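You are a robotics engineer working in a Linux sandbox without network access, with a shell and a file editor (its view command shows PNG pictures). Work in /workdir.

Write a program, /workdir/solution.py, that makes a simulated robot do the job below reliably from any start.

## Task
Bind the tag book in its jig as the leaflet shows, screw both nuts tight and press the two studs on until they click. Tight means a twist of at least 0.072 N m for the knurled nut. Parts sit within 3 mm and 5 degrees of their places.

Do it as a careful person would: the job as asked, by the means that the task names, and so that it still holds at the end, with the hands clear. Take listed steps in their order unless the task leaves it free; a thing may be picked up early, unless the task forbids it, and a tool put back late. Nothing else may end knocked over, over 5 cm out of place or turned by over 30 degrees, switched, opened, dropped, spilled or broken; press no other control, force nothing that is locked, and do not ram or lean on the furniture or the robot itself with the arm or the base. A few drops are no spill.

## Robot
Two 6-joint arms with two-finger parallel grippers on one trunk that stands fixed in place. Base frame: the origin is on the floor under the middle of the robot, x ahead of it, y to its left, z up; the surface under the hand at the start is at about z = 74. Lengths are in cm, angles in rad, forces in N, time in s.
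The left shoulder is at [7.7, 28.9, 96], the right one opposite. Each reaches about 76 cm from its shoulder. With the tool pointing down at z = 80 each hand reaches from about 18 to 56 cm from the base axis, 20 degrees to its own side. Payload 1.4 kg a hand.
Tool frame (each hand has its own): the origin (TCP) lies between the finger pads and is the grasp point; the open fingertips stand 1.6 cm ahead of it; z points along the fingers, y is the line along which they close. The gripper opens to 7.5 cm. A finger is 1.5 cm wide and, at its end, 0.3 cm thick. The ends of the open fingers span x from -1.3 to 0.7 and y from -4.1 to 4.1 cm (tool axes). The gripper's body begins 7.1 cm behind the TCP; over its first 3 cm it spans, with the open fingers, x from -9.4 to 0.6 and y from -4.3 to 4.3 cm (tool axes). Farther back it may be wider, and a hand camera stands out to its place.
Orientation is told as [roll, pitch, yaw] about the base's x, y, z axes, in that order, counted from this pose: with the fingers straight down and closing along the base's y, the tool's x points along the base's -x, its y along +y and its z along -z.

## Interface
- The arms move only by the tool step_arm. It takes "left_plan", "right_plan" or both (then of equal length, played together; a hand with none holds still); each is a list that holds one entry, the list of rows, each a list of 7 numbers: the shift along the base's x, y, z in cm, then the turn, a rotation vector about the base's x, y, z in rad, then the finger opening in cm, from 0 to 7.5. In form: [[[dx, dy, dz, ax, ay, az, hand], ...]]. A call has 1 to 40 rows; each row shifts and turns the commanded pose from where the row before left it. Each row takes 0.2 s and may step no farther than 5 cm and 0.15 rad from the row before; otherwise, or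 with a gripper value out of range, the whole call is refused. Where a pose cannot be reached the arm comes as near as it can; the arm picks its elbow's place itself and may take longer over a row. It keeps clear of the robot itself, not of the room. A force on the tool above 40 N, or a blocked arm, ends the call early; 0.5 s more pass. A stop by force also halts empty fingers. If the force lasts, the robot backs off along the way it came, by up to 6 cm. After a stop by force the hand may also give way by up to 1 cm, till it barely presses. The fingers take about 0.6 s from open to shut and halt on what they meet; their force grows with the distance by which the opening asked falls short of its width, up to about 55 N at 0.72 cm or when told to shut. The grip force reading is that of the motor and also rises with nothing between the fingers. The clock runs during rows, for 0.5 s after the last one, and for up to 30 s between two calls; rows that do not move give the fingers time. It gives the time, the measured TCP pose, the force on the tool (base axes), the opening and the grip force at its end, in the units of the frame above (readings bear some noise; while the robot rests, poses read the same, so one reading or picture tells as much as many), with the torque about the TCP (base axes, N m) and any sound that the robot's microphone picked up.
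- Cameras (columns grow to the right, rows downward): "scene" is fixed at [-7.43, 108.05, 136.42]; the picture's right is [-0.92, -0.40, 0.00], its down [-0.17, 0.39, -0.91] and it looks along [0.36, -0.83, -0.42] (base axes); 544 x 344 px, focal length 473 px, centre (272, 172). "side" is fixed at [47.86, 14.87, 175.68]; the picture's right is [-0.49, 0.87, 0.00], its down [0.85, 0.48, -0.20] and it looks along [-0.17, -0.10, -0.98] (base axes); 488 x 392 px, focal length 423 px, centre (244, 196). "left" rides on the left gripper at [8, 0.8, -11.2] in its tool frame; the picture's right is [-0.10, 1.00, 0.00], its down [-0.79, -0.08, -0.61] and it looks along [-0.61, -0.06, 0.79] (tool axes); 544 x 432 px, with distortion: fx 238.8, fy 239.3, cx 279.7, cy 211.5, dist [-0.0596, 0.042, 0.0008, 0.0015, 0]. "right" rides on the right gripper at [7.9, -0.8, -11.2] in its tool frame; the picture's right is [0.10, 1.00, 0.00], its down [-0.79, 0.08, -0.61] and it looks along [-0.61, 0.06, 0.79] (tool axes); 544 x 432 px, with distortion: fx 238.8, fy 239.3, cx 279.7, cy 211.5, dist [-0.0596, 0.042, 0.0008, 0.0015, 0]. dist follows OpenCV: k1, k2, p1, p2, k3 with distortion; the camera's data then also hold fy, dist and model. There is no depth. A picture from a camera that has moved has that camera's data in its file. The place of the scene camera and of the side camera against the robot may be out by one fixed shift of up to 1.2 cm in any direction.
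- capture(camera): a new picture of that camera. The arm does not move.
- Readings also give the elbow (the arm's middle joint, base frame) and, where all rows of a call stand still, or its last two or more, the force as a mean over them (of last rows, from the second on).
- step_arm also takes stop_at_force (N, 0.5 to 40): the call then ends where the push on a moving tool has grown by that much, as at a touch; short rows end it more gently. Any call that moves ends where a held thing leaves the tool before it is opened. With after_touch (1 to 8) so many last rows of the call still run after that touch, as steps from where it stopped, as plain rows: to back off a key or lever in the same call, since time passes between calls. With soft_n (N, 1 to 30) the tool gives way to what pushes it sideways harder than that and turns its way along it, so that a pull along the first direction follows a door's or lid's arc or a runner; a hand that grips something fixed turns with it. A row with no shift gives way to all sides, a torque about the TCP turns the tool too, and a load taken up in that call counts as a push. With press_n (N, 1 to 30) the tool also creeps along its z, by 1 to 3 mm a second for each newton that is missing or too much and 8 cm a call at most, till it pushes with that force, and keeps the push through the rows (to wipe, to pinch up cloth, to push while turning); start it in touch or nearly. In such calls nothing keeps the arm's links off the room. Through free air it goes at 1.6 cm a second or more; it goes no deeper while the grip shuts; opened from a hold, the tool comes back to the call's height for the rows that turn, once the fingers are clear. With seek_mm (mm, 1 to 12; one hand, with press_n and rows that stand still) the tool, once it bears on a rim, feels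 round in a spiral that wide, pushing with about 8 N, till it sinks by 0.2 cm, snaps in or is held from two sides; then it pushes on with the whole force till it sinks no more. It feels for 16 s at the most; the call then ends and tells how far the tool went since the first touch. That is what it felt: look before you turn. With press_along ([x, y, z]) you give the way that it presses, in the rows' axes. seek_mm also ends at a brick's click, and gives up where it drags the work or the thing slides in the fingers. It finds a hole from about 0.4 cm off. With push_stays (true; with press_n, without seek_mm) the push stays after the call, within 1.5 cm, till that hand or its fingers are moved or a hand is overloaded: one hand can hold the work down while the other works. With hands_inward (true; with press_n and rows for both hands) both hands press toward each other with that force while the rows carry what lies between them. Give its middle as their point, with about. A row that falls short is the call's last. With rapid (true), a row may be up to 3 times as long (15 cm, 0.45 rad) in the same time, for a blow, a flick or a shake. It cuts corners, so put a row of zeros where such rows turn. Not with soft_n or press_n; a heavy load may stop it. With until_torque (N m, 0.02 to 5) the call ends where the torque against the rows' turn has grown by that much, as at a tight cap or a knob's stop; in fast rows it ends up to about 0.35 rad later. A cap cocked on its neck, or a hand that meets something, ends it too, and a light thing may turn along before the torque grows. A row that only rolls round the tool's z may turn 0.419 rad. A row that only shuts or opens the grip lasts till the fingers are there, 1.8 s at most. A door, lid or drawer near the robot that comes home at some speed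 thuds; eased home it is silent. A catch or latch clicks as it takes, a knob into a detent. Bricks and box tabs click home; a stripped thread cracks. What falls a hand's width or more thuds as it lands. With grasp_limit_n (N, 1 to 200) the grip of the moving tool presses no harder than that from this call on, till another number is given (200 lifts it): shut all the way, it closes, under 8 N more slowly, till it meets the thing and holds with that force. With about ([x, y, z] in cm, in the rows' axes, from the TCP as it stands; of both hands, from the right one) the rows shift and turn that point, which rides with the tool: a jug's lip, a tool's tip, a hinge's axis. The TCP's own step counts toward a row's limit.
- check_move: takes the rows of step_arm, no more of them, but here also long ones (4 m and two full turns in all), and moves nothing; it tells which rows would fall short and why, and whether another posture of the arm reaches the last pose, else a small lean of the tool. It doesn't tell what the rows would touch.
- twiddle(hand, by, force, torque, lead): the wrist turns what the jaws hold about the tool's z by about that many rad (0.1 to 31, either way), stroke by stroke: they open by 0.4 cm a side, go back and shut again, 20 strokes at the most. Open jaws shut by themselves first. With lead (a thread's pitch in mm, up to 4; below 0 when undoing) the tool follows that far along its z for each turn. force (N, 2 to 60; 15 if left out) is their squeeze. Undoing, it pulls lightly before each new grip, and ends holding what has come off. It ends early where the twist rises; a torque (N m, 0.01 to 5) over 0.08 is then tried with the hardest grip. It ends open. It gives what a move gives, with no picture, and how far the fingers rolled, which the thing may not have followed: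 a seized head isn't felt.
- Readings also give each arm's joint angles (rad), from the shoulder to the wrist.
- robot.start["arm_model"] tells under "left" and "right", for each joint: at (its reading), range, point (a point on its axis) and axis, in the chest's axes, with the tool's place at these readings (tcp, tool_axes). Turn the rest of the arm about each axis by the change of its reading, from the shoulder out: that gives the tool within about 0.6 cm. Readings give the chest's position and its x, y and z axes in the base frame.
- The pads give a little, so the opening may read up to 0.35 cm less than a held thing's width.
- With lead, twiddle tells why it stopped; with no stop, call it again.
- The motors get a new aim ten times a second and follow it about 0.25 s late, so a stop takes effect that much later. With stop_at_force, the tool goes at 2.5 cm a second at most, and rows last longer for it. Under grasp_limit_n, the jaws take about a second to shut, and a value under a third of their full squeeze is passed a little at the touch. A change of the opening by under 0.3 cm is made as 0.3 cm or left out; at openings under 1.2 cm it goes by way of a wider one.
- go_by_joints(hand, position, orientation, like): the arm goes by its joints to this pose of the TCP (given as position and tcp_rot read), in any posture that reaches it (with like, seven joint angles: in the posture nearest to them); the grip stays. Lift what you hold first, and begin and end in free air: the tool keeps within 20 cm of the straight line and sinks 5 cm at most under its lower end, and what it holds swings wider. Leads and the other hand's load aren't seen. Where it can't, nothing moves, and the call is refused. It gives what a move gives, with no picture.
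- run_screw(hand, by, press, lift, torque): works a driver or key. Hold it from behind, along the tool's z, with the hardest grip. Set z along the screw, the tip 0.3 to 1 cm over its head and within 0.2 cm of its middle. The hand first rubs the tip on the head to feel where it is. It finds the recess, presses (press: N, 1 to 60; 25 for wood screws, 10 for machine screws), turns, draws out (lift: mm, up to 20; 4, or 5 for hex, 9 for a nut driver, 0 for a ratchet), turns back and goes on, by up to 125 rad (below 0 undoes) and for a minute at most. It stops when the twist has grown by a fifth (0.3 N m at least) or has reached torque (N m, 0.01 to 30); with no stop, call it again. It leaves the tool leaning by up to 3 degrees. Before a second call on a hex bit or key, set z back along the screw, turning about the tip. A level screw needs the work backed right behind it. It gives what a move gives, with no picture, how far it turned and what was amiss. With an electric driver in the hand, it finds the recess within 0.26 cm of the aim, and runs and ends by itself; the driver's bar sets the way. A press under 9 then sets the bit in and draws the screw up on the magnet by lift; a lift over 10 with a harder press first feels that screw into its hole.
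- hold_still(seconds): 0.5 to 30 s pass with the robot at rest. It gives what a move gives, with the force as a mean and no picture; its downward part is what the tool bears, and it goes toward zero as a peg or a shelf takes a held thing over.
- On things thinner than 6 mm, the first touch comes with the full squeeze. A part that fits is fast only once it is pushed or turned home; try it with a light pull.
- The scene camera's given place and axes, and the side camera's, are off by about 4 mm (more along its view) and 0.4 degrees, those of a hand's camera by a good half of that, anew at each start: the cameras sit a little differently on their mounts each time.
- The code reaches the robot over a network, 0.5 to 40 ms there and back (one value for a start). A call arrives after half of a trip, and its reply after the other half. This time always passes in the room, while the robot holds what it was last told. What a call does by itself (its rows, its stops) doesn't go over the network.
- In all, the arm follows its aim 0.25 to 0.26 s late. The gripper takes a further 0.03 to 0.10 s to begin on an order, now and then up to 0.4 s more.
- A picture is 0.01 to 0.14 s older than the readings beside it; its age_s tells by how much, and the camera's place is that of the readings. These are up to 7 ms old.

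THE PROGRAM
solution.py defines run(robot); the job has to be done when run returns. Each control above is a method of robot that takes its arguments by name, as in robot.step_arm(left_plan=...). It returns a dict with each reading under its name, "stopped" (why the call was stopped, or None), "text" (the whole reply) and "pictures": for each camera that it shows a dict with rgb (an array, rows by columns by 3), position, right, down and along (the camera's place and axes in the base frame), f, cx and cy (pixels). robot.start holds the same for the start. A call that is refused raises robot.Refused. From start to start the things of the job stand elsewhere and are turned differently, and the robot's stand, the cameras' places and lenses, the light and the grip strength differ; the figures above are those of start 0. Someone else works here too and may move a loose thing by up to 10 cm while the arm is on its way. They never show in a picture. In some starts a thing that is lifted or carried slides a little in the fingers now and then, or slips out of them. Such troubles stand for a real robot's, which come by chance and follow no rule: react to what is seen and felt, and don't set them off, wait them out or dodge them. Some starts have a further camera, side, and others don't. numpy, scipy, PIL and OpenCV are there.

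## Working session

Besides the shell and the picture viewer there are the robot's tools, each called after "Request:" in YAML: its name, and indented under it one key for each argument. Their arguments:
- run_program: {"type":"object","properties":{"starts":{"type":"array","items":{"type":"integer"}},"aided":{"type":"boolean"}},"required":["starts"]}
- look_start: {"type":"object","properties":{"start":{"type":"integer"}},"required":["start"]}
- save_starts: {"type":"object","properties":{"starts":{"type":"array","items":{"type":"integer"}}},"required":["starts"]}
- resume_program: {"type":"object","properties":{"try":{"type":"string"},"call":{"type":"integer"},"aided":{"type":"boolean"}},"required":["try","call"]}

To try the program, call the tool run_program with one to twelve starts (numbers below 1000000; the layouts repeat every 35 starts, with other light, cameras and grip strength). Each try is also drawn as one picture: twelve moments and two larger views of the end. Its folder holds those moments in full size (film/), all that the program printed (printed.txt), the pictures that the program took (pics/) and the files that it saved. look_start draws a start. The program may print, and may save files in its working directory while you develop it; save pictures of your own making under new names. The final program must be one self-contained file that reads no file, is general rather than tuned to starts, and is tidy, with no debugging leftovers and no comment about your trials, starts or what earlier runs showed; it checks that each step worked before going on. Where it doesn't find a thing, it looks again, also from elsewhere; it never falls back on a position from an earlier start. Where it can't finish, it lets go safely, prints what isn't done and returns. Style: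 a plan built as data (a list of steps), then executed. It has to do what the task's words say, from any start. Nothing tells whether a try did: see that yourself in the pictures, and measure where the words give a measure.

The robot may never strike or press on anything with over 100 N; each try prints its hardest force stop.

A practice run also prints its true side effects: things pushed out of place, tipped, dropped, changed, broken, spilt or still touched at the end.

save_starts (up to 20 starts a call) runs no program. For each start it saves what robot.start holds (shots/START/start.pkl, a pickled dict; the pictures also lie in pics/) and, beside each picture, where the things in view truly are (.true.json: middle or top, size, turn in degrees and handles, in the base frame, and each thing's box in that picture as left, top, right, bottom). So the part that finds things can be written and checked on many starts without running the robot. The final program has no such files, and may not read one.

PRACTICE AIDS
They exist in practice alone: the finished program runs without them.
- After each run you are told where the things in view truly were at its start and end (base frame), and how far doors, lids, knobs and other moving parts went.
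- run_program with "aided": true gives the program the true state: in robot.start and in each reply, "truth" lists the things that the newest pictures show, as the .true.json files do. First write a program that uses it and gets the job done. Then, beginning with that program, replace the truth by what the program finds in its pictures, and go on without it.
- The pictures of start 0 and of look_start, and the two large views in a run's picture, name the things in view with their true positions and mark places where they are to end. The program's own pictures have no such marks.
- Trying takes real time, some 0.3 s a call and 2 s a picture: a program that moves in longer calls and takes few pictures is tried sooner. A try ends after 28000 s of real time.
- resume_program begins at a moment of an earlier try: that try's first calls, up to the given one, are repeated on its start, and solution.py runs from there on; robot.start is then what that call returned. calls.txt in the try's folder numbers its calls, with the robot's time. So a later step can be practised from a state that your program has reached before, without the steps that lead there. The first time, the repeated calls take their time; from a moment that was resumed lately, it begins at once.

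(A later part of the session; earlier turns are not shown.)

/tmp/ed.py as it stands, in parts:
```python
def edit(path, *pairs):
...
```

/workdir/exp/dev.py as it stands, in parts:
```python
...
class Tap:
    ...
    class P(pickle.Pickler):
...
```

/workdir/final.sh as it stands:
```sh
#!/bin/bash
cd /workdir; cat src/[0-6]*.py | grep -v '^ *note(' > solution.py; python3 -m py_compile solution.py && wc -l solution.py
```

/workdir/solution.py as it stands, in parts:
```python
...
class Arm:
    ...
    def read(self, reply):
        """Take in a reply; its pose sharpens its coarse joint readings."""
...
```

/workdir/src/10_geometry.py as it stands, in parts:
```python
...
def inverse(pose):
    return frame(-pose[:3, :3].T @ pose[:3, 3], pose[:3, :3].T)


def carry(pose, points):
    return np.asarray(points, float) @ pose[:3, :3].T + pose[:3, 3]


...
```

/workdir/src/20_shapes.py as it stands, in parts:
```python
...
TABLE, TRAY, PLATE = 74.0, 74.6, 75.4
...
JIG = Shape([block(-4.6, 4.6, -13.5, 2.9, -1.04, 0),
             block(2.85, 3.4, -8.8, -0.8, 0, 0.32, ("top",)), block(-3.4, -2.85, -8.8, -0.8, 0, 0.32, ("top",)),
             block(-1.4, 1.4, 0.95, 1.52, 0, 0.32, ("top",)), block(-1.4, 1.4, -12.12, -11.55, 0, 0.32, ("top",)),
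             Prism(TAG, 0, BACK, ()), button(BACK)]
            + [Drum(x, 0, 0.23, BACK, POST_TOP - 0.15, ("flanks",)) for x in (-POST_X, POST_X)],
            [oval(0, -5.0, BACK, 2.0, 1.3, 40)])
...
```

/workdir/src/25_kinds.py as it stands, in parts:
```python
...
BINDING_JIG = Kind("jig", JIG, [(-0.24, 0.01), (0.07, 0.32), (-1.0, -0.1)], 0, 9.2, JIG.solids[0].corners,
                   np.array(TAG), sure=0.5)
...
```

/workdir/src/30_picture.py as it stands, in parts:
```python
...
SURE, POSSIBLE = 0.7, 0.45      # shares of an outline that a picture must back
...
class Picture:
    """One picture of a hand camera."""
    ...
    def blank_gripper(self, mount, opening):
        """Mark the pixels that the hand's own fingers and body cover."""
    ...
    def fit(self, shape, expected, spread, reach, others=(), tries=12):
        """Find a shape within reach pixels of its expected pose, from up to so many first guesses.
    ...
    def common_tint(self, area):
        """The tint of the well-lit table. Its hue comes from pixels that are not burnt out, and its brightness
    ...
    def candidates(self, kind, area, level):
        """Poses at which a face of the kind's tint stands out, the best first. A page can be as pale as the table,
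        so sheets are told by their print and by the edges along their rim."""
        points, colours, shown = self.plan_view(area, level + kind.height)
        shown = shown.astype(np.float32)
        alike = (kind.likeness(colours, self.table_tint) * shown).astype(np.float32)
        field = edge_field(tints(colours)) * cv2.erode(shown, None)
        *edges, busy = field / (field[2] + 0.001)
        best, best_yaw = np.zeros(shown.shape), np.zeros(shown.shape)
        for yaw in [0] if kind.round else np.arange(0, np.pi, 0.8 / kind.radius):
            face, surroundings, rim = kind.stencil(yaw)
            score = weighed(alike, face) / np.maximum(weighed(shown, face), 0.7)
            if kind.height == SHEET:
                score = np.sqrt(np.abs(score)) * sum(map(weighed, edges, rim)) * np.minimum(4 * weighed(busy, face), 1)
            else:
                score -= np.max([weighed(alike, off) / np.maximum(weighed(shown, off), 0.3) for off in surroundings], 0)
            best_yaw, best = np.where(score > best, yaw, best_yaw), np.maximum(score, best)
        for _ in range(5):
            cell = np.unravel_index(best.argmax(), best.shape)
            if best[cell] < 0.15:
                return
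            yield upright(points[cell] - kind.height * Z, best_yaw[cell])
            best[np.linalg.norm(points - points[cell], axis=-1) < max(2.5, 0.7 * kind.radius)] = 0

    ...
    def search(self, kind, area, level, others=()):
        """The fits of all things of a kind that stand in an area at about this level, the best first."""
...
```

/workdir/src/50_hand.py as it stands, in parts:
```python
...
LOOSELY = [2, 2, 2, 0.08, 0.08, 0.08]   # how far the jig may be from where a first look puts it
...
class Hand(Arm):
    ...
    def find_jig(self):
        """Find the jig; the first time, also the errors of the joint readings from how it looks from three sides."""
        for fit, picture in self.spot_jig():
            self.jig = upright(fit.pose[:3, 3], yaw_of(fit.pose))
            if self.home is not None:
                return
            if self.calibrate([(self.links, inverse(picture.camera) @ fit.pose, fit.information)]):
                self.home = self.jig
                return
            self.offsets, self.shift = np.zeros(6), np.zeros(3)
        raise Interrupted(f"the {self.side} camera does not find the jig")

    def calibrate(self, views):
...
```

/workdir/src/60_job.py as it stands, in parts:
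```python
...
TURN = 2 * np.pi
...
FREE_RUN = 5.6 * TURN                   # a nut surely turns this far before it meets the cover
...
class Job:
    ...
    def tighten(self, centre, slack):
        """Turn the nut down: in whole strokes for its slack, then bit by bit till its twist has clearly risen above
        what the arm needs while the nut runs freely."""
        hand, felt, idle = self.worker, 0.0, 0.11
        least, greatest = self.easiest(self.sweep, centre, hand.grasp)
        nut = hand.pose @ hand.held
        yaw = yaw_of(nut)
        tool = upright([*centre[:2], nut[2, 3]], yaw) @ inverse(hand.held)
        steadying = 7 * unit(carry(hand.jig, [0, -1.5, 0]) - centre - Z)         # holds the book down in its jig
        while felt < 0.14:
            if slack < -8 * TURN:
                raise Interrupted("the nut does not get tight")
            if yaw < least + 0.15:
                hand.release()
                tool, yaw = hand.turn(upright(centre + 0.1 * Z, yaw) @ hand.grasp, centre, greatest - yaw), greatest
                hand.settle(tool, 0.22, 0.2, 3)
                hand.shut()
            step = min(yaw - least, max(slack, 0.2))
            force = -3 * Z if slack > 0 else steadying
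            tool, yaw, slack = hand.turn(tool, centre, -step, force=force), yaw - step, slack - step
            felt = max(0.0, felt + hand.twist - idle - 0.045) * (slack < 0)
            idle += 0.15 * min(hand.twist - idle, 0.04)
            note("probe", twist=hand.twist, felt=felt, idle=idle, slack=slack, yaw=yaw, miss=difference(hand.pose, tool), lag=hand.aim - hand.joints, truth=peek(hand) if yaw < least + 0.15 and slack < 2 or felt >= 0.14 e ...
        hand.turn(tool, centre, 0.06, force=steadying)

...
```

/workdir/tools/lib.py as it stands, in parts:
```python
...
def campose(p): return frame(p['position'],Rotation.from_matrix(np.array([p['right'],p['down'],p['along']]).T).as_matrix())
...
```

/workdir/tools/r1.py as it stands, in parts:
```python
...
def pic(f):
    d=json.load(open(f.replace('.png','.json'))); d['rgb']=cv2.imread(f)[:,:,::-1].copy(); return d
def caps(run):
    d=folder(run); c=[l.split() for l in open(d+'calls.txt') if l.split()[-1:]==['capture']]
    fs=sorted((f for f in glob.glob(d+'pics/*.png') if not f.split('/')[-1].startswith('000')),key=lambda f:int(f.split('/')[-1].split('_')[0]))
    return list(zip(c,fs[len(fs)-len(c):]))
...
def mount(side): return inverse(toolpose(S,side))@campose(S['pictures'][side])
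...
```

```bash
cd /workdir; cat > tools/e41.py <<'EOF'
from ed import edit
edit('/workdir/src/30_picture.py',
 ("        for _ in range(5):\n            cell = np.unravel_index", "        for _ in range(8 if kind is BINDING_JIG else 5):\n            cell = np.unravel_index"))
edit('/workdir/src/50_hand.py',
 ("            if self.calibrate([(self.links, inverse(picture.camera) @ fit.pose, fit.information)]):\n",
  "            view = self.links, inverse(picture.camera) @ fit.pose, fit.information\n            if fit.backed > SURE and self.calibrate([view]):\n"))
edit('/workdir/src/60_job.py',
 ("            force = -3 * Z if slack > 0 else steadying\n",
  "            force = -3 * Z if slack > FREE_RUN - TURN else steadying           # lightly till the thread has caught\n"))
EOF
cd tools; cat ed.py; python3 e41.py; diff -r ../old/src040 ../src
cat > r6.py <<'EOF'
from r1 import *
import sys
for run in sys.argv[1:]:
  a=caps(run)
  for side in ('right','left'):
    f=[f for c,f in a if side in f.split('/')[-1]]
    if not f: continue
    d=pic(f[0]); P=Picture(d,campose(d)); P.blank_gripper(mount(side),7.5); P.table_tint=P.common_tint((28,64,-48,48)); K=BINDING_JIG
    r=P.search(K,(25,75,-35,35),PLATE)
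    g=P.fit(JIG,r[0].pose,LOOSELY,5,tries=24) if r else None
    print(run,side,[(carry(x.pose,K.middle).round().tolist(),round(float(x.backed),2)) for x in r],'refit %.2f'%(g.backed if g else 0),flush=True)
EOF
export OMP_NUM_THREADS=1
(python3 r6.py $(for s in $(seq 1000 1011); do echo 039:$s; done) > /tmp/r6a.txt 2>&1 &  python3 r6.py $(for s in $(seq 1012 1023); do echo 040:$s; done) > /tmp/r6b.txt 2>&1; wait); cat /tmp/r6a.txt /tmp/r6b.txt
```

```text
def edit(path, *pairs):
    path='/workdir/src/'+path if '/' not in path else path
    s=open(path).read()
    for old,new in pairs:
        if isinstance(old,tuple):
            a=s.index(old[0]); b=s.index(old[1],a+1) if old[1] else len(s); s=s[:a]+new+s[b:]
        else:
            assert s.count(old)==1,(s.count(old),old); s=s.replace(old,new)
    open(path,'w').write(s)
diff -r ../old/src040/25_kinds.py ../src/25_kinds.py
54c54
<         """Weights for the cells of a plan view: on the face, in a band round it, and two for its rim's edge field."""
---
>         """Weights for the cells of a plan view: on the face, round it and in its gap, and for its rim's edge field."""
64c64
<         return face / face.sum(), band / band.sum(), rim / strength.sum()
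---
>         return face / face.sum(), [off / off.sum() for off in (band, gap) if off.any()], rim / strength.sum()
diff -r ../old/src040/30_picture.py ../src/30_picture.py
209c209
<             face, band, rim = kind.stencil(yaw)
---
>             face, surroundings, rim = kind.stencil(yaw)
214c214
<                 score -= weighed(alike, band) / np.maximum(weighed(shown, band), 0.3)
---
>                 score -= np.max([weighed(alike, off) / np.maximum(weighed(shown, off), 0.3) for off in surroundings], 0)
216c216
<         for _ in range(5):
---
>         for _ in range(8 if kind is BINDING_JIG else 5):
diff -r ../old/src040/50_hand.py ../src/50_hand.py
112c112,113
<             if self.calibrate([(self.links, inverse(picture.camera) @ fit.pose, fit.information)]):
---
>             view = self.links, inverse(picture.camera) @ fit.pose, fit.information
>             if fit.backed > SURE and self.calibrate([view]):
diff -r ../old/src040/60_job.py ../src/60_job.py
393c393
<             force = -3 * Z if slack > 0 else steadying
---
>             force = -3 * Z if slack > FREE_RUN - TURN else steadying           # lightly till the thread has caught
039:1000 right [([55.0, -4.0, 74.0], 0.95)] refit 0.95
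039:1000 left [([56.0, -5.0, 75.0], 0.91)] refit 0.91
039:1001 right [([44.0, 7.0, 76.0], 0.98), ([36.0, 25.0, 76.0], 0.6), ([34.0, -15.0, 72.0], 0.51)] refit 0.98
039:1001 left [([42.0, 4.0, 76.0], 0.98)] refit 0.98
039:1002 right [([42.0, 7.0, 75.0], 0.98), ([30.0, 22.0, 77.0], 0.53), ([40.0, 30.0, 74.0], 0.52)] refit 0.98
039:1002 left [([42.0, 3.0, 76.0], 0.96), ([31.0, -16.0, 76.0], 0.5)] refit 0.96
039:1003 right [([48.0, 13.0, 77.0], 0.99), ([39.0, 33.0, 76.0], 0.66)] refit 0.99
039:1003 left [([47.0, 11.0, 75.0], 0.95), ([43.0, 31.0, 76.0], 0.53), ([30.0, -10.0, 76.0], 0.5)] refit 0.95
039:1004 right [([47.0, 5.0, 75.0], 0.97)] refit 0.97
039:1004 left [([47.0, 6.0, 76.0], 0.98)] refit 0.98
039:1005 right [([52.0, 6.0, 75.0], 0.92)] refit 0.92
039:1005 left [([52.0, 3.0, 76.0], 0.98)] refit 0.98
039:1006 right [([47.0, 8.0, 76.0], 0.94), ([37.0, 27.0, 75.0], 0.53)] refit 0.94
039:1006 left [([46.0, 4.0, 75.0], 0.94), ([33.0, -19.0, 75.0], 0.58)] refit 0.94
039:1007 right [([51.0, -10.0, 74.0], 0.91)] refit 0.91
039:1007 left [([51.0, -10.0, 76.0], 0.89)] refit 0.88
039:1008 right [([46.0, 6.0, 75.0], 0.96), ([40.0, 30.0, 76.0], 0.56), ([47.0, 32.0, 73.0], 0.52)] refit 0.95
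039:1008 left [([47.0, 4.0, 76.0], 0.97)] refit 0.97
039:1009 right [([57.0, -3.0, 77.0], 0.94), ([60.0, -30.0, 74.0], 0.51)] refit 0.94
039:1009 left [([56.0, -1.0, 73.0], 0.95), ([56.0, 21.0, 73.0], 0.51), ([45.0, 18.0, 75.0], 0.51)] refit 0.95
039:1010 right [([46.0, 1.0, 75.0], 0.92)] refit 0.92
039:1010 left [([47.0, 1.0, 75.0], 0.93)] refit 0.93
039:1011 right [([52.0, 4.0, 77.0], 0.86)] refit 0.87
039:1011 left [([51.0, 2.0, 75.0], 0.93)] refit 0.93
040:1012 right [([42.0, -2.0, 76.0], 0.96)] refit 0.96
040:1012 left [([42.0, -4.0, 76.0], 0.93)] refit 0.93
040:1013 right [([54.0, -1.0, 78.0], 0.96), ([48.0, 26.0, 75.0], 0.54)] refit 0.96
040:1014 right [([48.0, 8.0, 77.0], 0.96), ([49.0, 30.0, 75.0], 0.53)] refit 0.96
040:1014 left [([46.0, 7.0, 75.0], 0.95), ([35.0, -10.0, 73.0], 0.53)] refit 0.95
040:1015 right [([48.0, 6.0, 75.0], 0.98), ([39.0, 27.0, 76.0], 0.53)] refit 0.98
040:1015 left [([48.0, 7.0, 75.0], 0.97), ([50.0, 32.0, 72.0], 0.55)] refit 0.97
040:1016 right [([52.0, -6.0, 75.0], 0.89)] refit 0.89
040:1016 left [([52.0, -5.0, 76.0], 0.94)] refit 0.94
040:1017 right [([57.0, 2.0, 76.0], 0.96)] refit 0.96
040:1017 left [([57.0, 3.0, 74.0], 0.95)] refit 0.95
040:1018 right [([57.0, -3.0, 75.0], 0.97)] refit 0.97
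040:1018 left [([58.0, -4.0, 76.0], 0.94), ([63.0, 19.0, 74.0], 0.52)] refit 0.94
040:1019 right [([57.0, 0.0, 75.0], 0.94)] refit 0.94
040:1019 left [([57.0, 3.0, 74.0], 0.94)] refit 0.93
040:1020 right [([46.0, 2.0, 75.0], 0.88)] refit 0.88
040:1020 left [([49.0, -2.0, 77.0], 0.98)] refit 0.98
040:1021 right [([52.0, 5.0, 75.0], 0.93), ([47.0, 23.0, 77.0], 0.56), ([53.0, 29.0, 74.0], 0.54)] refit 0.93
040:1021 left [([51.0, 6.0, 75.0], 0.97)] refit 0.97
040:1022 right [([52.0, -3.0, 76.0], 0.87)] refit 0.87
040:1022 left [([51.0, -4.0, 75.0], 0.94)] refit 0.94
040:1023 right [([47.0, -5.0, 75.0], 0.89)] refit 0.89
040:1023 left [([47.0, -3.0, 75.0], 0.88)] refit 0.88
```

```bash
cd /workdir; ./final.sh; awk 'length>120' solution.py; grep -n "note(\|peek" solution.py; python3 -m pyflakes solution.py 2>/dev/null; python3 -c "import ast;ast.parse(open('solution.py').read())"; cp solution.py old/solution041.py; rm -rf old/src041; cp -r src old/src041; cd tools; export OMP_NUM_THREADS=1; (timeout 200 python3 mock.py 1 037:195 037:204 2>&1 | grep -v '^limit\|^drift' | tail -8 > /tmp/m1.txt & timeout 200 python3 mock.py 1 035:143 037:201 2>&1 | grep -v '^limit\|^drift' | tail -8 > /tmp/m2.txt; wait); cat /tmp/m1.txt /tmp/m2.txt; cd ..; diff solution.py old/solution040.py
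```

```text
1661 solution.py
ease -0.19 -0.27 left
037:195 ['46l', '26l', '28l', '46l', '26l', '26l', '46l', '45l', '210l', '221l', '50r', '30r', '6r'] rows 4949 cpu 15
ease -0.17 -0.46 right
037:204 ['29r', '47r', '29r', '26r', '47r', '47r', '48r', '25r', '286r', '187r', '52r', '30r', '6r'] rows 5283 cpu 9
ease -0.14 -0.17 left
035:143 ['46l', '26l', '46l', '46l', '44l', '26l', '26l', '46l', '210l', '221l', '50r', '30r', '6r'] rows 5071 cpu 10
ease -0.14 -0.90 left
037:201 ['47l', '26l', '48l', '48l', '27l', '27l', '27l', '46l', '119l', '135l', '25l', '51l', '6l'] rows 4342 cpu 8
317c317
<         """Weights for the cells of a plan view: on the face, round it and in its gap, and for its rim's edge field."""
---
>         """Weights for the cells of a plan view: on the face, in a band round it, and two for its rim's edge field."""
327c327
<         return face / face.sum(), [off / off.sum() for off in (band, gap) if off.any()], rim / strength.sum()
---
>         return face / face.sum(), band / band.sum(), rim / strength.sum()
554c554
<             face, surroundings, rim = kind.stencil(yaw)
---
>             face, band, rim = kind.stencil(yaw)
559c559
<                 score -= np.max([weighed(alike, off) / np.maximum(weighed(shown, off), 0.3) for off in surroundings], 0)
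---
>                 score -= weighed(alike, band) / np.maximum(weighed(shown, band), 0.3)
561c561
<         for _ in range(8 if kind is BINDING_JIG else 5):
---
>         for _ in range(5):
986,987c986
<             view = self.links, inverse(picture.camera) @ fit.pose, fit.information
<             if fit.backed > SURE and self.calibrate([view]):
---
>             if self.calibrate([(self.links, inverse(picture.camera) @ fit.pose, fit.information)]):
1554c1553
<             force = -3 * Z if slack > FREE_RUN - TURN else steadying           # lightly till the thread has caught
---
>             force = -3 * Z if slack > 0 else steadying
```

Request:
run_program:
  starts: [1024,1025,1026,1027,1028,1029,1030,1031,1032,1033,1034]

```text
start 1024: the program ran to its end; ended at 1598 s after 894 calls; force stops 0; side effects: none; picture: runs/041_start1024/film.png
truly, at the start (base frame, cm): spacer bar middle [55.6, 27.1, 75.0], turned -91.0 degrees; pink page middle [56.3, 15.9, 76.0], turned -87.0 degrees; spacer bar middle [46.2, -38.5, 75.0], turned -93.0 degrees; cream page middle [46.6, -27.3, 76.0], turned -92.0 degrees; spacer bar middle [46.4, 26.6, 75.0], turned -85.0 degrees; gold page middle [47.1, 15.4, 76.0], turned -87.0 degrees; spacer bar middle [55.4, -38.8, 75.0], turned -87.0 degrees; teal front cover middle [55.8, -27.6, 75.9], turned -92.0 degrees; knurled nut middle [62.4, 13.3, 75.3], turned -87.0 degrees; knurled nut middle [61.9, -24.8, 75.3], turned -92.0 degrees; red rose stud middle [62.7, 19.8, 75.6], turned -87.0 degrees; blue jewel stud middle [62.2, -31.3, 75.3], turned -92.0 degrees; cover tray middle [52.7, -31.5, 74.7], turned -92.0 degrees; page tray middle [53.0, 19.8, 74.7], turned -87.0 degrees; back cover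 middle [57.0, -4.0, 78.2], turned -90.0 degrees; binding jig middle [57.0, -4.0, 74.8], turned -90.0 degrees
truly, at the end (base frame, cm): spacer bar middle [56.9, 1.4, 78.4], turned 91.0 degrees; pink page middle [56.9, -3.9, 77.1], turned -89.0 degrees; spacer bar middle [56.9, 1.4, 79.5], turned 91.0 degrees; cream page middle [56.9, -3.9, 78.2], turned -89.0 degrees; spacer bar middle [56.9, 1.4, 77.3], turned -89.0 degrees; gold page middle [57.0, -3.9, 79.3], turned -89.0 degrees; spacer bar middle [56.8, 1.4, 76.2], turned -89.0 degrees; teal front cover middle [57.0, -3.8, 80.3], turned -89.0 degrees; knurled nut middle [54.9, 1.4, 80.9], turned -129.0 degrees; knurled nut middle [58.7, 1.4, 80.9], turned -55.0 degrees; red rose stud middle [57.0, -3.5, 81.2], turned -124.0 degrees; blue jewel stud middle [57.1, -7.8, 80.9], turned -67.0 degrees; cover tray middle [52.7, -31.5, 74.7], turned -92.0 degrees; page tray middle [53.0, 19.8, 74.7], turned -87.0 degrees; back cover middle [56.9, -3.9, 78.2], turned -89.0 degrees; binding jig middle [56.9, -3.9, 74.8], turned -89.0 degrees
The book is bound.

start 1025: the program ran to its end; ended at 1480 s after 820 calls; force stops 0; side effects: none; picture: runs/041_start1025/film.png
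truly, at the start (base frame, cm): spacer bar middle [47.1, 39.2, 75.0], turned -89.0 degrees; pink page middle [48.0, 28.1, 76.0], turned -85.0 degrees; spacer bar middle [38.6, -27.1, 75.0], turned -91.0 degrees; cream page middle [38.6, -15.9, 76.0], turned -90.0 degrees; spacer bar middle [37.9, 38.4, 75.0], turned -83.0 degrees; gold page middle [38.8, 27.3, 76.0], turned -85.0 degrees; spacer bar middle [47.8, -27.1, 75.0], turned -85.0 degrees; teal front cover middle [47.8, -15.9, 75.9], turned -90.0 degrees; knurled nut middle [54.2, 25.6, 75.3], turned -85.0 degrees; knurled nut middle [53.8, -13.0, 75.3], turned -90.0 degrees; red rose stud middle [54.4, 32.1, 75.6], turned -85.0 degrees; blue jewel stud middle [54.3, -19.5, 75.3], turned -90.0 degrees; cover tray middle [44.8, -19.9, 74.7], turned -90.0 degrees; back cover middle [47.0, 6.0, 78.2], turned -90.0 degrees; binding jig middle [47.0, 6.0, 74.8], turned -90.0 degrees; page tray middle [44.7, 31.8, 74.7], turned -85.0 degrees
truly, at the end (base frame, cm): spacer bar middle [47.0, 11.2, 78.4], turned -90.0 degrees; pink page middle [47.0, 5.9, 77.1], turned -90.0 degrees; spacer bar middle [47.0, 11.2, 77.3], turned -89.0 degrees; cream page middle [47.1, 5.9, 78.2], turned -89.0 degrees; spacer bar middle [47.0, 11.3, 79.5], turned -89.0 degrees; gold page middle [47.1, 6.0, 79.3], turned -89.0 degrees; spacer bar middle [47.0, 11.2, 76.2], turned -90.0 degrees; teal front cover middle [47.0, 5.9, 80.3], turned -90.0 degrees; knurled nut middle [45.1, 11.2, 80.9], turned -110.0 degrees; knurled nut middle [48.9, 11.2, 80.9], turned -4.0 degrees; red rose stud middle [47.0, 6.3, 81.2], turned -117.0 degrees; blue jewel stud middle [47.0, 1.9, 80.9], turned -43.0 degrees; cover tray middle [44.8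, -19.9, 74.7], turned -90.0 degrees; page tray middle [44.7, 31.8, 74.7], turned -85.0 degrees; pink t-shirt middle [61.5, 60.7, 76.2], its own corners (two of the hem, then the upper outer ends) [[63.8, 55.6, 74.3], [60.9, 61.1, 74.2], [67.7, 63.9, 74.1], [50.0, 56.3, 74.1]], the middle of its top edge [58.0, 65.2, 74.2], 22% lying open
While trying to thread the cream page: the cream page does not sit where it should
While trying to thread the cream page: the cream page does not sit where it should
While trying to thread the cream page: the cream page does not sit where it should
The book is bound.

start 1026: the program ran to its end; ended at 1323 s after 703 calls; force stops 0; side effects: none; picture: runs/041_start1026/film.png
truly, at the start (base frame, cm): spacer bar middle [41.0, 36.7, 75.0], turned -94.0 degrees; pink page middle [41.0, 25.5, 76.0], turned -90.0 degrees; spacer bar middle [30.8, -33.9, 75.0], turned -101.0 degrees; cream page middle [32.7, -22.9, 76.0], turned -100.0 degrees; spacer bar middle [31.8, 36.7, 75.0], turned -88.0 degrees; gold page middle [31.8, 25.5, 76.0], turned -90.0 degrees; spacer bar middle [39.8, -35.5, 75.0], turned -95.0 degrees; teal front cover middle [41.8, -24.5, 75.9], turned -100.0 degrees; knurled nut middle [47.0, 22.5, 75.3], turned -90.0 degrees; knurled nut middle [48.2, -22.6, 75.3], turned -100.0 degrees; red rose stud middle [47.7, 29.0, 75.6], turned -90.0 degrees; blue jewel stud middle [47.6, -29.1, 75.3], turned -100.0 degrees; cover tray middle [38.1, -27.9, 74.7], turned -100.0 degrees; back cover middle [42.0, 1.0, 78.2], turned -90.0 degrees; binding jig middle [42.0, 1.0, 74.8], turned -90.0 degrees; page tray middle [38.0, 29.5, 74.7], turned -90.0 degrees
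truly, at the end (base frame, cm): spacer bar middle [42.0, 6.3, 77.3], turned 90.0 degrees; pink page middle [42.0, 1.0, 77.1], turned -90.0 degrees; spacer bar middle [42.0, 6.3, 76.2], turned 90.0 degrees; cream page middle [42.0, 1.0, 78.2], turned -90.0 degrees; spacer bar middle [42.1, 6.3, 79.5], turned -90.0 degrees; gold page middle [42.0, 1.0, 79.3], turned -90.0 degrees; spacer bar middle [42.1, 6.3, 78.4], turned 90.0 degrees; teal front cover middle [42.1, 1.0, 80.3], turned -90.0 degrees; knurled nut middle [40.2, 6.3, 80.9], turned -110.0 degrees; knurled nut middle [44.0, 6.3, 80.9], turned -33.0 degrees; red rose stud middle [42.1, 1.4, 81.2], turned -127.0 degrees; blue jewel stud middle [42.1, -3.0, 80.9], turned -64.0 degrees; cover tray middle [38.1, -27.9, 74.7], turned -100.0 degrees; page tray middle [38.0, 29.5, 74.7], turned -90.0 degrees; pink t-shirt middle [56.5, 55.7, 76.2], its own corners (two of the hem, then the upper outer ends) [[58.8, 50.7, 74.3], [55.9, 56.1, 74.2], [62.7, 59.0, 74.1], [45.0, 51.3, 74.1]], the middle of its top edge [53.0, 60.3, 74.2], 22% lying open; back cover middle [42.0, 1.0, 78.2], turned -90.0 degrees
The book is bound.

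start 1027: the program ran to its end; ended at 1376 s after 750 calls; force stops 0; side effects: none; picture: runs/041_start1027/film.png
truly, at the start (base frame, cm): spacer bar middle [52.3, 34.1, 75.0], turned -89.0 degrees; pink page middle [53.3, 23.0, 76.0], turned -85.0 degrees; spacer bar middle [40.8, -30.0, 75.0], turned -101.0 degrees; cream page middle [42.7, -18.9, 76.0], turned -100.0 degrees; spacer bar middle [43.1, 33.3, 75.0], turned -83.0 degrees; gold page middle [44.1, 22.1, 76.0], turned -85.0 degrees; spacer bar middle [49.8, -31.5, 75.0], turned -95.0 degrees; teal front cover middle [51.8, -20.5, 75.9], turned -100.0 degrees; knurled nut middle [59.5, 20.5, 75.3], turned -85.0 degrees; knurled nut middle [58.2, -18.6, 75.3], turned -100.0 degrees; red rose stud middle [59.6, 27.1, 75.6], turned -85.0 degrees; blue jewel stud middle [57.6, -25.1, 75.3], turned -100.0 degrees; page tray middle [49.9, 26.7, 74.7], turned -85.0 degrees; cover tray middle [48.1, -23.9, 74.7], turned -100.0 degrees
truly, at the end (base frame, cm): spacer bar middle [52.1, 6.3, 76.2], turned -90.0 degrees; pink page middle [52.1, 1.0, 77.1], turned -90.0 degrees; spacer bar middle [52.0, 6.3, 78.4], turned 90.0 degrees; cream page middle [52.0, 1.0, 78.2], turned -90.0 degrees; spacer bar middle [52.0, 6.3, 77.3], turned -90.0 degrees; gold page middle [52.1, 1.0, 79.3], turned -90.0 degrees; spacer bar middle [52.1, 6.3, 79.5], turned 91.0 degrees; teal front cover middle [52.1, 1.0, 80.3], turned -89.0 degrees; knurled nut middle [53.9, 6.3, 80.9], turned -92.0 degrees; knurled nut middle [50.1, 6.3, 80.9], turned -46.0 degrees; red rose stud middle [52.1, 1.4, 81.2], turned -114.0 degrees; blue jewel stud middle [52.1, -3.0, 80.9], turned -73.0 degrees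; cover tray middle [48.1, -23.9, 74.7], turned -100.0 degrees; page tray middle [49.9, 26.7, 74.7], turned -85.0 degrees; back cover middle [52.0, 1.0, 78.2], turned -90.0 degrees; binding jig middle [52.0, 1.0, 74.8], turned -90.0 degrees
The book is bound.

start 1028: the program ran to its end; ended at 1379 s after 749 calls; force stops 0; side effects: none; picture: runs/041_start1028/film.png
truly, at the start (base frame, cm): spacer bar middle [41.7, 35.0, 75.0], turned -89.0 degrees; pink page middle [42.6, 23.8, 76.0], turned -85.0 degrees; spacer bar middle [31.5, -32.0, 75.0], turned -98.0 degrees; cream page middle [32.9, -20.9, 76.0], turned -97.0 degrees; spacer bar middle [32.6, 34.2, 75.0], turned -83.0 degrees; gold page middle [33.5, 23.1, 76.0], turned -85.0 degrees; spacer bar middle [40.7, -33.1, 75.0], turned -92.0 degrees; teal front cover middle [42.0, -22.0, 75.9], turned -97.0 degrees; knurled nut middle [48.8, 21.3, 75.3], turned -85.0 degrees; knurled nut middle [48.4, -19.8, 75.3], turned -97.0 degrees; red rose stud middle [49.0, 27.8, 75.6], turned -85.0 degrees; blue jewel stud middle [48.1, -26.3, 75.3], turned -97.0 degrees; back cover middle [42.0, 1.0, 78.2], turned -90.0 degrees; binding jig middle [42.0, 1.0, 74.8], turned -90.0 degrees; cover tray middle [38.6, -25.6, 74.7], turned -97.0 degrees; page tray middle [39.3, 27.5, 74.7], turned -85.0 degrees
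truly, at the end (base frame, cm): spacer bar middle [42.1, 6.3, 78.4], turned -91.0 degrees; pink page middle [42.1, 1.0, 77.1], turned -90.0 degrees; spacer bar middle [42.0, 6.2, 76.2], turned 90.0 degrees; cream page middle [42.0, 1.0, 78.2], turned -90.0 degrees; spacer bar middle [42.1, 6.3, 79.5], turned -90.0 degrees; gold page middle [42.0, 1.0, 79.3], turned -91.0 degrees; spacer bar middle [42.1, 6.2, 77.3], turned -90.0 degrees; teal front cover middle [42.1, 1.0, 80.3], turned -90.0 degrees; knurled nut middle [43.9, 6.3, 80.9], turned -90.0 degrees; knurled nut middle [40.1, 6.3, 80.9], turned -24.0 degrees; red rose stud middle [42.1, 1.4, 81.2], turned -121.0 degrees; blue jewel stud middle [42.2, -3.0, 80.9], turned -64.0 degrees; cover tray middle [38.6, -25.6, 74.7], turned -97.0 degrees; page tray middle [39.3, 27.5, 74.7], turned -85.0 degrees; pink t-shirt middle [56.5, 55.7, 76.2], its own corners (two of the hem, then the upper outer ends) [[58.8, 50.6, 74.3], [55.9, 56.1, 74.2], [62.7, 58.9, 74.1], [45.0, 51.3, 74.1]], the middle of its top edge [53.0, 60.2, 74.2], 22% lying open; back cover middle [42.0, 1.0, 78.2], turned -90.0 degrees
The book is bound.

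start 1029: the program ran to its end; ended at 1458 s after 800 calls; force stops 0; side effects: none; picture: runs/041_start1029/film.png
truly, at the start (base frame, cm): spacer bar middle [51.7, 33.3, 75.0], turned -89.0 degrees; pink page middle [52.6, 22.2, 76.0], turned -85.0 degrees; spacer bar middle [41.0, -32.9, 75.0], turned -98.0 degrees; cream page middle [42.2, -21.8, 76.0], turned -97.0 degrees; spacer bar middle [42.5, 32.6, 75.0], turned -83.0 degrees; gold page middle [43.5, 21.4, 76.0], turned -85.0 degrees; spacer bar middle [50.1, -34.0, 75.0], turned -92.0 degrees; teal front cover middle [51.4, -22.9, 75.9], turned -97.0 degrees; knurled nut middle [58.9, 19.7, 75.3], turned -85.0 degrees; knurled nut middle [57.7, -20.6, 75.3], turned -97.0 degrees; red rose stud middle [59.0, 26.3, 75.6], turned -85.0 degrees; blue jewel stud middle [57.4, -27.1, 75.3], turned -97.0 degrees; cover tray middle [47.9, -26.5, 74.7], turned -97.0 degrees; page tray middle [49.3, 25.9, 74.7], turned -85.0 degrees; back cover middle [52.0, 1.0, 78.2], turned -90.0 degrees; binding jig middle [52.0, 1.0, 74.8], turned -90.0 degrees
truly, at the end (base frame, cm): spacer bar middle [52.1, 6.2, 78.4], turned -90.0 degrees; pink page middle [52.0, 0.9, 77.1], turned -91.0 degrees; spacer bar middle [52.1, 6.2, 79.5], turned 90.0 degrees; cream page middle [52.1, 0.9, 78.2], turned -90.0 degrees; spacer bar middle [52.1, 6.2, 76.2], turned -91.0 degrees; gold page middle [52.1, 0.9, 79.3], turned -90.0 degrees; spacer bar middle [52.1, 6.2, 77.3], turned 89.0 degrees; teal front cover middle [52.1, 1.0, 80.3], turned -90.0 degrees; knurled nut middle [54.0, 6.2, 80.9], turned -90.0 degrees; knurled nut middle [50.2, 6.3, 80.9], turned -40.0 degrees; red rose stud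 middle [52.1, 1.3, 81.2], turned -113.0 degrees; blue jewel stud middle [52.1, -3.0, 80.9], turned -70.0 degrees; cover tray middle [47.9, -26.5, 74.7], turned -97.0 degrees; page tray middle [49.3, 25.9, 74.7], turned -85.0 degrees; back cover middle [52.0, 0.9, 78.2], turned -90.0 degrees; binding jig middle [52.0, 0.9, 74.8], turned -90.0 degrees
The book is bound.

start 1030: the program ran to its end; ended at 1471 s after 824 calls; force stops 0; side effects: none; picture: runs/041_start1030/film.png
truly, at the start (base frame, cm): spacer bar middle [49.4, 40.5, 75.0], turned -83.0 degrees; pink page middle [51.6, 29.6, 76.0], turned -79.0 degrees; spacer bar middle [41.8, -30.4, 75.0], turned -89.0 degrees; cream page middle [41.5, -19.2, 76.0], turned -88.0 degrees; spacer bar middle [40.4, 38.7, 75.0], turned -77.0 degrees; gold page middle [42.6, 27.7, 76.0], turned -79.0 degrees; spacer bar middle [51.0, -30.2, 75.0], turned -83.0 degrees; teal front cover middle [50.7, -19.0, 75.9], turned -88.0 degrees; knurled nut middle [58.1, 27.8, 75.3], turned -79.0 degrees; knurled nut middle [56.6, -15.8, 75.3], turned -88.0 degrees; red rose stud middle [57.4, 34.3, 75.6], turned -79.0 degrees; blue jewel stud middle [57.3, -22.3, 75.3], turned -88.0 degrees; page tray middle [47.9, 32.9, 74.7], turned -79.0 degrees; cover tray middle [47.8, -23.1, 74.7], turned -88.0 degrees
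truly, at the end (base frame, cm): spacer bar middle [52.1, 11.3, 78.4], turned -90.0 degrees; pink page middle [52.1, 6.0, 77.1], turned -90.0 degrees; spacer bar middle [52.0, 11.3, 77.3], turned 89.0 degrees; cream page middle [52.0, 6.0, 78.2], turned -91.0 degrees; spacer bar middle [52.1, 11.3, 79.5], turned -89.0 degrees; gold page middle [52.0, 6.0, 79.3], turned -90.0 degrees; spacer bar middle [52.0, 11.3, 76.2], turned -90.0 degrees; teal front cover middle [52.2, 6.0, 80.3], turned -89.0 degrees; knurled nut middle [50.1, 11.3, 80.9], turned -93.0 degrees; knurled nut middle [53.9, 11.3, 80.9], turned -70.0 degrees; red rose stud middle [52.1, 6.3, 81.2], turned -111.0 degrees; blue jewel stud middle [52.2, 2.0, 80.9], turned -45.0 degrees; cover tray middle [47.8, -23.1, 74.7], turned -88.0 degrees; page tray middle [47.9, 32.9, 74.7], turned -79.0 degrees
The book is bound.

start 1031: the program ran to its end; ended at 1384 s after 778 calls; force stops 0; side effects: none; picture: runs/041_start1031/film.png
truly, at the start (base frame, cm): spacer bar middle [44.8, 25.0, 75.0], turned -91.0 degrees; pink page middle [45.4, 13.8, 76.0], turned -87.0 degrees; spacer bar middle [36.7, -39.6, 75.0], turned -101.0 degrees; cream page middle [38.6, -28.6, 76.0], turned -100.0 degrees; spacer bar middle [35.6, 24.5, 75.0], turned -85.0 degrees; gold page middle [36.2, 13.4, 76.0], turned -87.0 degrees; spacer bar middle [45.7, -41.3, 75.0], turned -95.0 degrees; teal front cover middle [47.7, -30.2, 75.9], turned -100.0 degrees; knurled nut middle [51.5, 11.1, 75.3], turned -87.0 degrees; knurled nut middle [54.1, -28.3, 75.3], turned -100.0 degrees; red rose stud middle [51.9, 17.7, 75.6], turned -87.0 degrees; blue jewel stud middle [53.5, -34.8,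 75.3], turned -100.0 degrees; cover tray middle [44.0, -33.6, 74.7], turned -100.0 degrees; page tray middle [42.2, 17.7, 74.7], turned -87.0 degrees; back cover middle [47.0, -9.0, 78.2], turned -90.0 degrees; binding jig middle [47.0, -9.0, 74.8], turned -90.0 degrees
truly, at the end (base frame, cm): spacer bar middle [47.1, -3.8, 77.3], turned -90.0 degrees; pink page middle [47.1, -9.1, 77.1], turned -90.0 degrees; spacer bar middle [47.0, -3.8, 76.2], turned 90.0 degrees; cream page middle [47.1, -9.1, 78.2], turned -90.0 degrees; spacer bar middle [47.1, -3.8, 78.4], turned -90.0 degrees; gold page middle [47.1, -9.1, 79.3], turned -90.0 degrees; spacer bar middle [47.1, -3.7, 79.5], turned 90.0 degrees; teal front cover middle [47.1, -9.0, 80.3], turned -90.0 degrees; knurled nut middle [45.2, -3.8, 80.9], turned -92.0 degrees; knurled nut middle [49.0, -3.8, 80.9], turned -40.0 degrees; red rose stud middle [47.1, -8.7, 81.2], turned -134.0 degrees; cover tray middle [44.0, -33.6, 74.7], turned -100.0 degrees; back cover middle [47.0, -9.1, 78.2], turned -90.0 degrees; binding jig middle [47.0, -9.1, 74.8], turned -90.0 degrees; page tray middle [42.2, 17.7, 74.7], turned -87.0 degrees; pink t-shirt middle [61.5, 45.7, 76.2], its own corners (two of the hem, then the upper outer ends) [[63.8, 40.6, 74.3], [60.9, 46.1, 74.2], [67.7, 48.9, 74.1], [50.0, 41.3, 74.1]], the middle of its top edge [58.0, 50.2, 74.2], 22% lying open
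The book is bound.

start 1032: the program ran to its end; ended at 1597 s after 936 calls; force stops 0; side effects: none; picture: runs/041_start1032/film.png
truly, at the start (base frame, cm): spacer bar middle [54.6, 29.5, 75.0], turned -89.0 degrees; pink page middle [55.5, 18.3, 76.0], turned -85.0 degrees; spacer bar middle [47.4, -37.2, 75.0], turned -89.0 degrees; cream page middle [46.9, -26.0, 76.0], turned -88.0 degrees; spacer bar middle [45.4, 28.7, 75.0], turned -83.0 degrees; gold page middle [46.3, 17.5, 76.0], turned -85.0 degrees; spacer bar middle [56.6, -36.8, 75.0], turned -83.0 degrees; teal front cover middle [56.1, -25.6, 75.9], turned -88.0 degrees; knurled nut middle [61.7, 15.8, 75.3], turned -85.0 degrees; knurled nut middle [62.0, -22.4, 75.3], turned -88.0 degrees; red rose stud middle [61.8, 22.4, 75.6], turned -85.0 degrees; blue jewel stud middle [62.8, -28.9, 75.3], turned -88.0 degrees; cover tray middle [53.3, -29.7, 74.7], turned -88.0 degrees; back cover middle [57.0, -4.0, 78.2], turned -90.0 degrees; page tray middle [52.2, 22.0, 74.7], turned -85.0 degrees; binding jig middle [57.0, -4.0, 74.8], turned -90.0 degrees
truly, at the end (base frame, cm): spacer bar middle [56.9, 1.3, 76.2], turned -90.0 degrees; pink page middle [57.0, -3.9, 77.1], turned -90.0 degrees; spacer bar middle [56.9, 1.4, 78.4], turned -89.0 degrees; cream page middle [57.0, -3.9, 78.2], turned -89.0 degrees; spacer bar middle [56.9, 1.3, 79.5], turned -89.0 degrees; gold page middle [57.0, -3.9, 79.3], turned -89.0 degrees; spacer bar middle [56.9, 1.4, 77.3], turned -89.0 degrees; teal front cover middle [57.0, -4.0, 80.3], turned -89.0 degrees; knurled nut middle [58.8, 1.3, 80.9], turned -113.0 degrees; knurled nut middle [55.0, 1.3, 80.9], turned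 -67.0 degrees; red rose stud middle [57.0, -3.6, 81.2], turned -126.0 degrees; blue jewel stud middle [57.1, -8.0, 80.9], turned -65.0 degrees; cover tray middle [53.3, -29.7, 74.7], turned -88.0 degrees; page tray middle [52.2, 22.0, 74.7], turned -85.0 degrees; back cover middle [56.9, -4.0, 78.2], turned -90.0 degrees; binding jig middle [56.9, -4.0, 74.8], turned -90.0 degrees
The book is bound.

start 1033: the program ran to its end; ended at 1652 s after 937 calls; force stops 0; side effects: none; picture: runs/041_start1033/film.png
truly, at the start (base frame, cm): spacer bar middle [52.1, 27.2, 75.0], turned -91.0 degrees; pink page middle [52.6, 16.1, 76.0], turned -87.0 degrees; spacer bar middle [43.0, -45.0, 75.0], turned -90.0 degrees; cream page middle [42.9, -33.8, 76.0], turned -89.0 degrees; spacer bar middle [42.9, 26.8, 75.0], turned -85.0 degrees; gold page middle [43.4, 15.6, 76.0], turned -87.0 degrees; spacer bar middle [52.2, -44.8, 75.0], turned -84.0 degrees; teal front cover middle [52.1, -33.6, 75.9], turned -89.0 degrees; knurled nut middle [58.7, 13.4, 75.3], turned -87.0 degrees; knurled nut middle [58.0, -30.5, 75.3], turned -89.0 degrees; red rose stud middle [59.1, 19.9, 75.6], turned -87.0 degrees; blue jewel stud middle [58.6, -37.0, 75.3], turned -89.0 degrees; page tray middle [49.4, 19.9, 74.7], turned -87.0 degrees; cover tray middle [49.1, -37.7, 74.7], turned -89.0 degrees; pink t-shirt middle [66.5, 45.7, 76.2], its own corners (two of the hem, then the upper outer ends) [[68.8, 40.7, 74.3], [65.9, 46.1, 74.2], [72.7, 49.0, 74.1], [55.0, 41.3, 74.1]], the middle of its top edge [63.0, 50.3, 74.2], 22% lying open
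truly, at the end (base frame, cm): spacer bar middle [52.0, -3.6, 78.4], turned -90.0 degrees; pink page middle [52.0, -8.9, 77.1], turned -90.0 degrees; spacer bar middle [52.0, -3.7, 76.2], turned -89.0 degrees; cream page middle [52.0, -8.9, 78.2], turned -90.0 degrees; spacer bar middle [52.0, -3.6, 79.5], turned -89.0 degrees; gold page middle [52.1, -8.9, 79.3], turned -90.0 degrees; spacer bar middle [52.0, -3.6, 77.3], turned -90.0 degrees; teal front cover middle [52.0, -9.0, 80.3], turned -90.0 degrees; knurled nut middle [53.9, -3.7, 80.9], turned -126.0 degrees; knurled nut middle [50.1, -3.7, 80.9], turned -57.0 degrees; red rose stud middle [52.0, -8.6, 81.2], turned -133.0 degrees; blue jewel stud middle [52.0, -13.0, 80.9], turned -60.0 degrees; cover tray middle [49.1, -37.7, 74.7], turned -89.0 degrees; page tray middle [49.4, 19.9, 74.7], turned -87.0 degrees; back cover middle [52.0, -9.0, 78.2], turned -90.0 degrees; binding jig middle [52.0, -9.0, 74.8], turned -90.0 degrees
The book is bound.

start 1034: the program ran to its end; ended at 1722 s after 945 calls; force stops 0; side effects: none; picture: runs/041_start1034/film.png
truly, at the start (base frame, cm): spacer bar middle [50.2, 44.3, 75.0], turned -83.0 degrees; pink page middle [52.4, 33.3, 76.0], turned -79.0 degrees; spacer bar middle [43.1, -21.3, 75.0], turned -94.0 degrees; cream page middle [43.7, -10.1, 76.0], turned -93.0 degrees; spacer bar middle [41.2, 42.5, 75.0], turned -77.0 degrees; gold page middle [43.3, 31.5, 76.0], turned -79.0 degrees; spacer bar middle [52.3, -21.7, 75.0], turned -88.0 degrees; teal front cover middle [52.9, -10.5, 75.9], turned -93.0 degrees; knurled nut middle [58.8, 31.5, 75.3], turned -79.0 degrees; knurled nut middle [59.0, -7.8, 75.3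], turned -93.0 degrees; red rose stud middle [58.2, 38.1, 75.6], turned -79.0 degrees; blue jewel stud middle [59.2, -14.4, 75.3], turned -93.0 degrees; page tray middle [48.6, 36.7, 74.7], turned -79.0 degrees
truly, at the end (base frame, cm): spacer bar middle [52.0, 16.3, 76.2], turned -90.0 degrees; pink page middle [52.0, 11.0, 77.1], turned -90.0 degrees; spacer bar middle [52.0, 16.3, 77.3], turned -90.0 degrees; cream page middle [52.0, 11.0, 78.2], turned -91.0 degrees; spacer bar middle [52.1, 16.3, 79.5], turned -91.0 degrees; gold page middle [52.0, 11.0, 79.3], turned -91.0 degrees; spacer bar middle [52.1, 16.3, 78.4], turned -91.0 degrees; teal front cover middle [52.1, 11.0, 80.3], turned -90.0 degrees; knurled nut middle [50.2, 16.3, 80.9], turned -89.0 degrees; knurled nut middle [54.0, 16.3, 80.9], turned -43.0 degrees; red rose stud middle [52.1, 11.3, 81.2], turned -114.0 degrees; blue jewel stud middle [52.2, 7.0, 80.9], turned -54.0 degrees; page tray middle [48.7, 36.7, 74.7], turned -79.0 degrees; cover tray middle [49.7, -14.4, 74.7], turned -93.0 degrees; back cover middle [52.0, 11.0, 78.2], turned -90.0 degrees; binding jig middle [52.0, 11.0, 74.8], turned -90.0 degrees
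While trying to thread the pink page: the left arm stopped: stopped in row 8 (left hand): the held thing left the tool; the commanded pose is now the measured one
While trying to thread the cream page: the left arm stopped: stopped in row 8 (left hand): the held thing left the tool; the commanded pose is now the measured one
The book is bound.
```

```bash
cd /workdir; cmp solution.py old/solution041.py && echo same; ls runs/041_start1031; ls runs/041_start1031/pics | sort -n | tail -6; tail -5 runs/041_start1031/calls.txt; head -c 600 runs/041_start1031/calls.txt; grep -c . runs/041_start10*/printed.txt; grep -il "click\|snap" runs/041_start1031/* 2>/dev/null
```

```text
same
calls.txt
film
film.png
pics
printed.txt
solution.py
820_right.json
820_right.png
825_right.json
825_right.png
834_right.json
834_right.png
774 1378.8 s step_arm
775 1379.5 s step_arm
776 1380.4 s step_arm
777 1383.1 s step_arm
778 1383.8 s step_arm
1 1.4 s step_arm
2 2.1 s step_arm
3 5.1 s step_arm
4 5.1 s capture
5 10.8 s step_arm
6 10.9 s capture
7 13.8 s step_arm
8 13.8 s capture
9 16.8 s step_arm
10 16.9 s capture
11 21.9 s step_arm
12 21.9 s capture
13 27.3 s step_arm
14 27.4 s capture
15 33.0 s step_arm
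16 33.8 s step_arm
17 37.9 s step_arm
18 37.9 s capture
19 43.3 s step_arm
20 43.3 s capture
21 46.2 s step_arm
22 46.2 s capture
23 49.7 s step_arm
24 49.7 s capture
25 54.9 s step_arm
26 54.9 s capture
27 61.4 s step_arm
28 61.4 s capture
29 68.9 s step_arm
30 69.6 s step_arm
31 74.4 s step_arm
32 76.5 s step_arm
33 76.5 s captureruns/041_start1024/printed.txt:1
runs/041_start1025/printed.txt:4
runs/041_start1026/printed.txt:1
runs/041_start1027/printed.txt:1
runs/041_start1028/printed.txt:1
runs/041_start1029/printed.txt:1
runs/041_start1030/printed.txt:1
runs/041_start1031/printed.txt:1
runs/041_start1032/printed.txt:1
runs/041_start1033/printed.txt:1
runs/041_start1034/printed.txt:3
runs/041_start1031/solution.py
```

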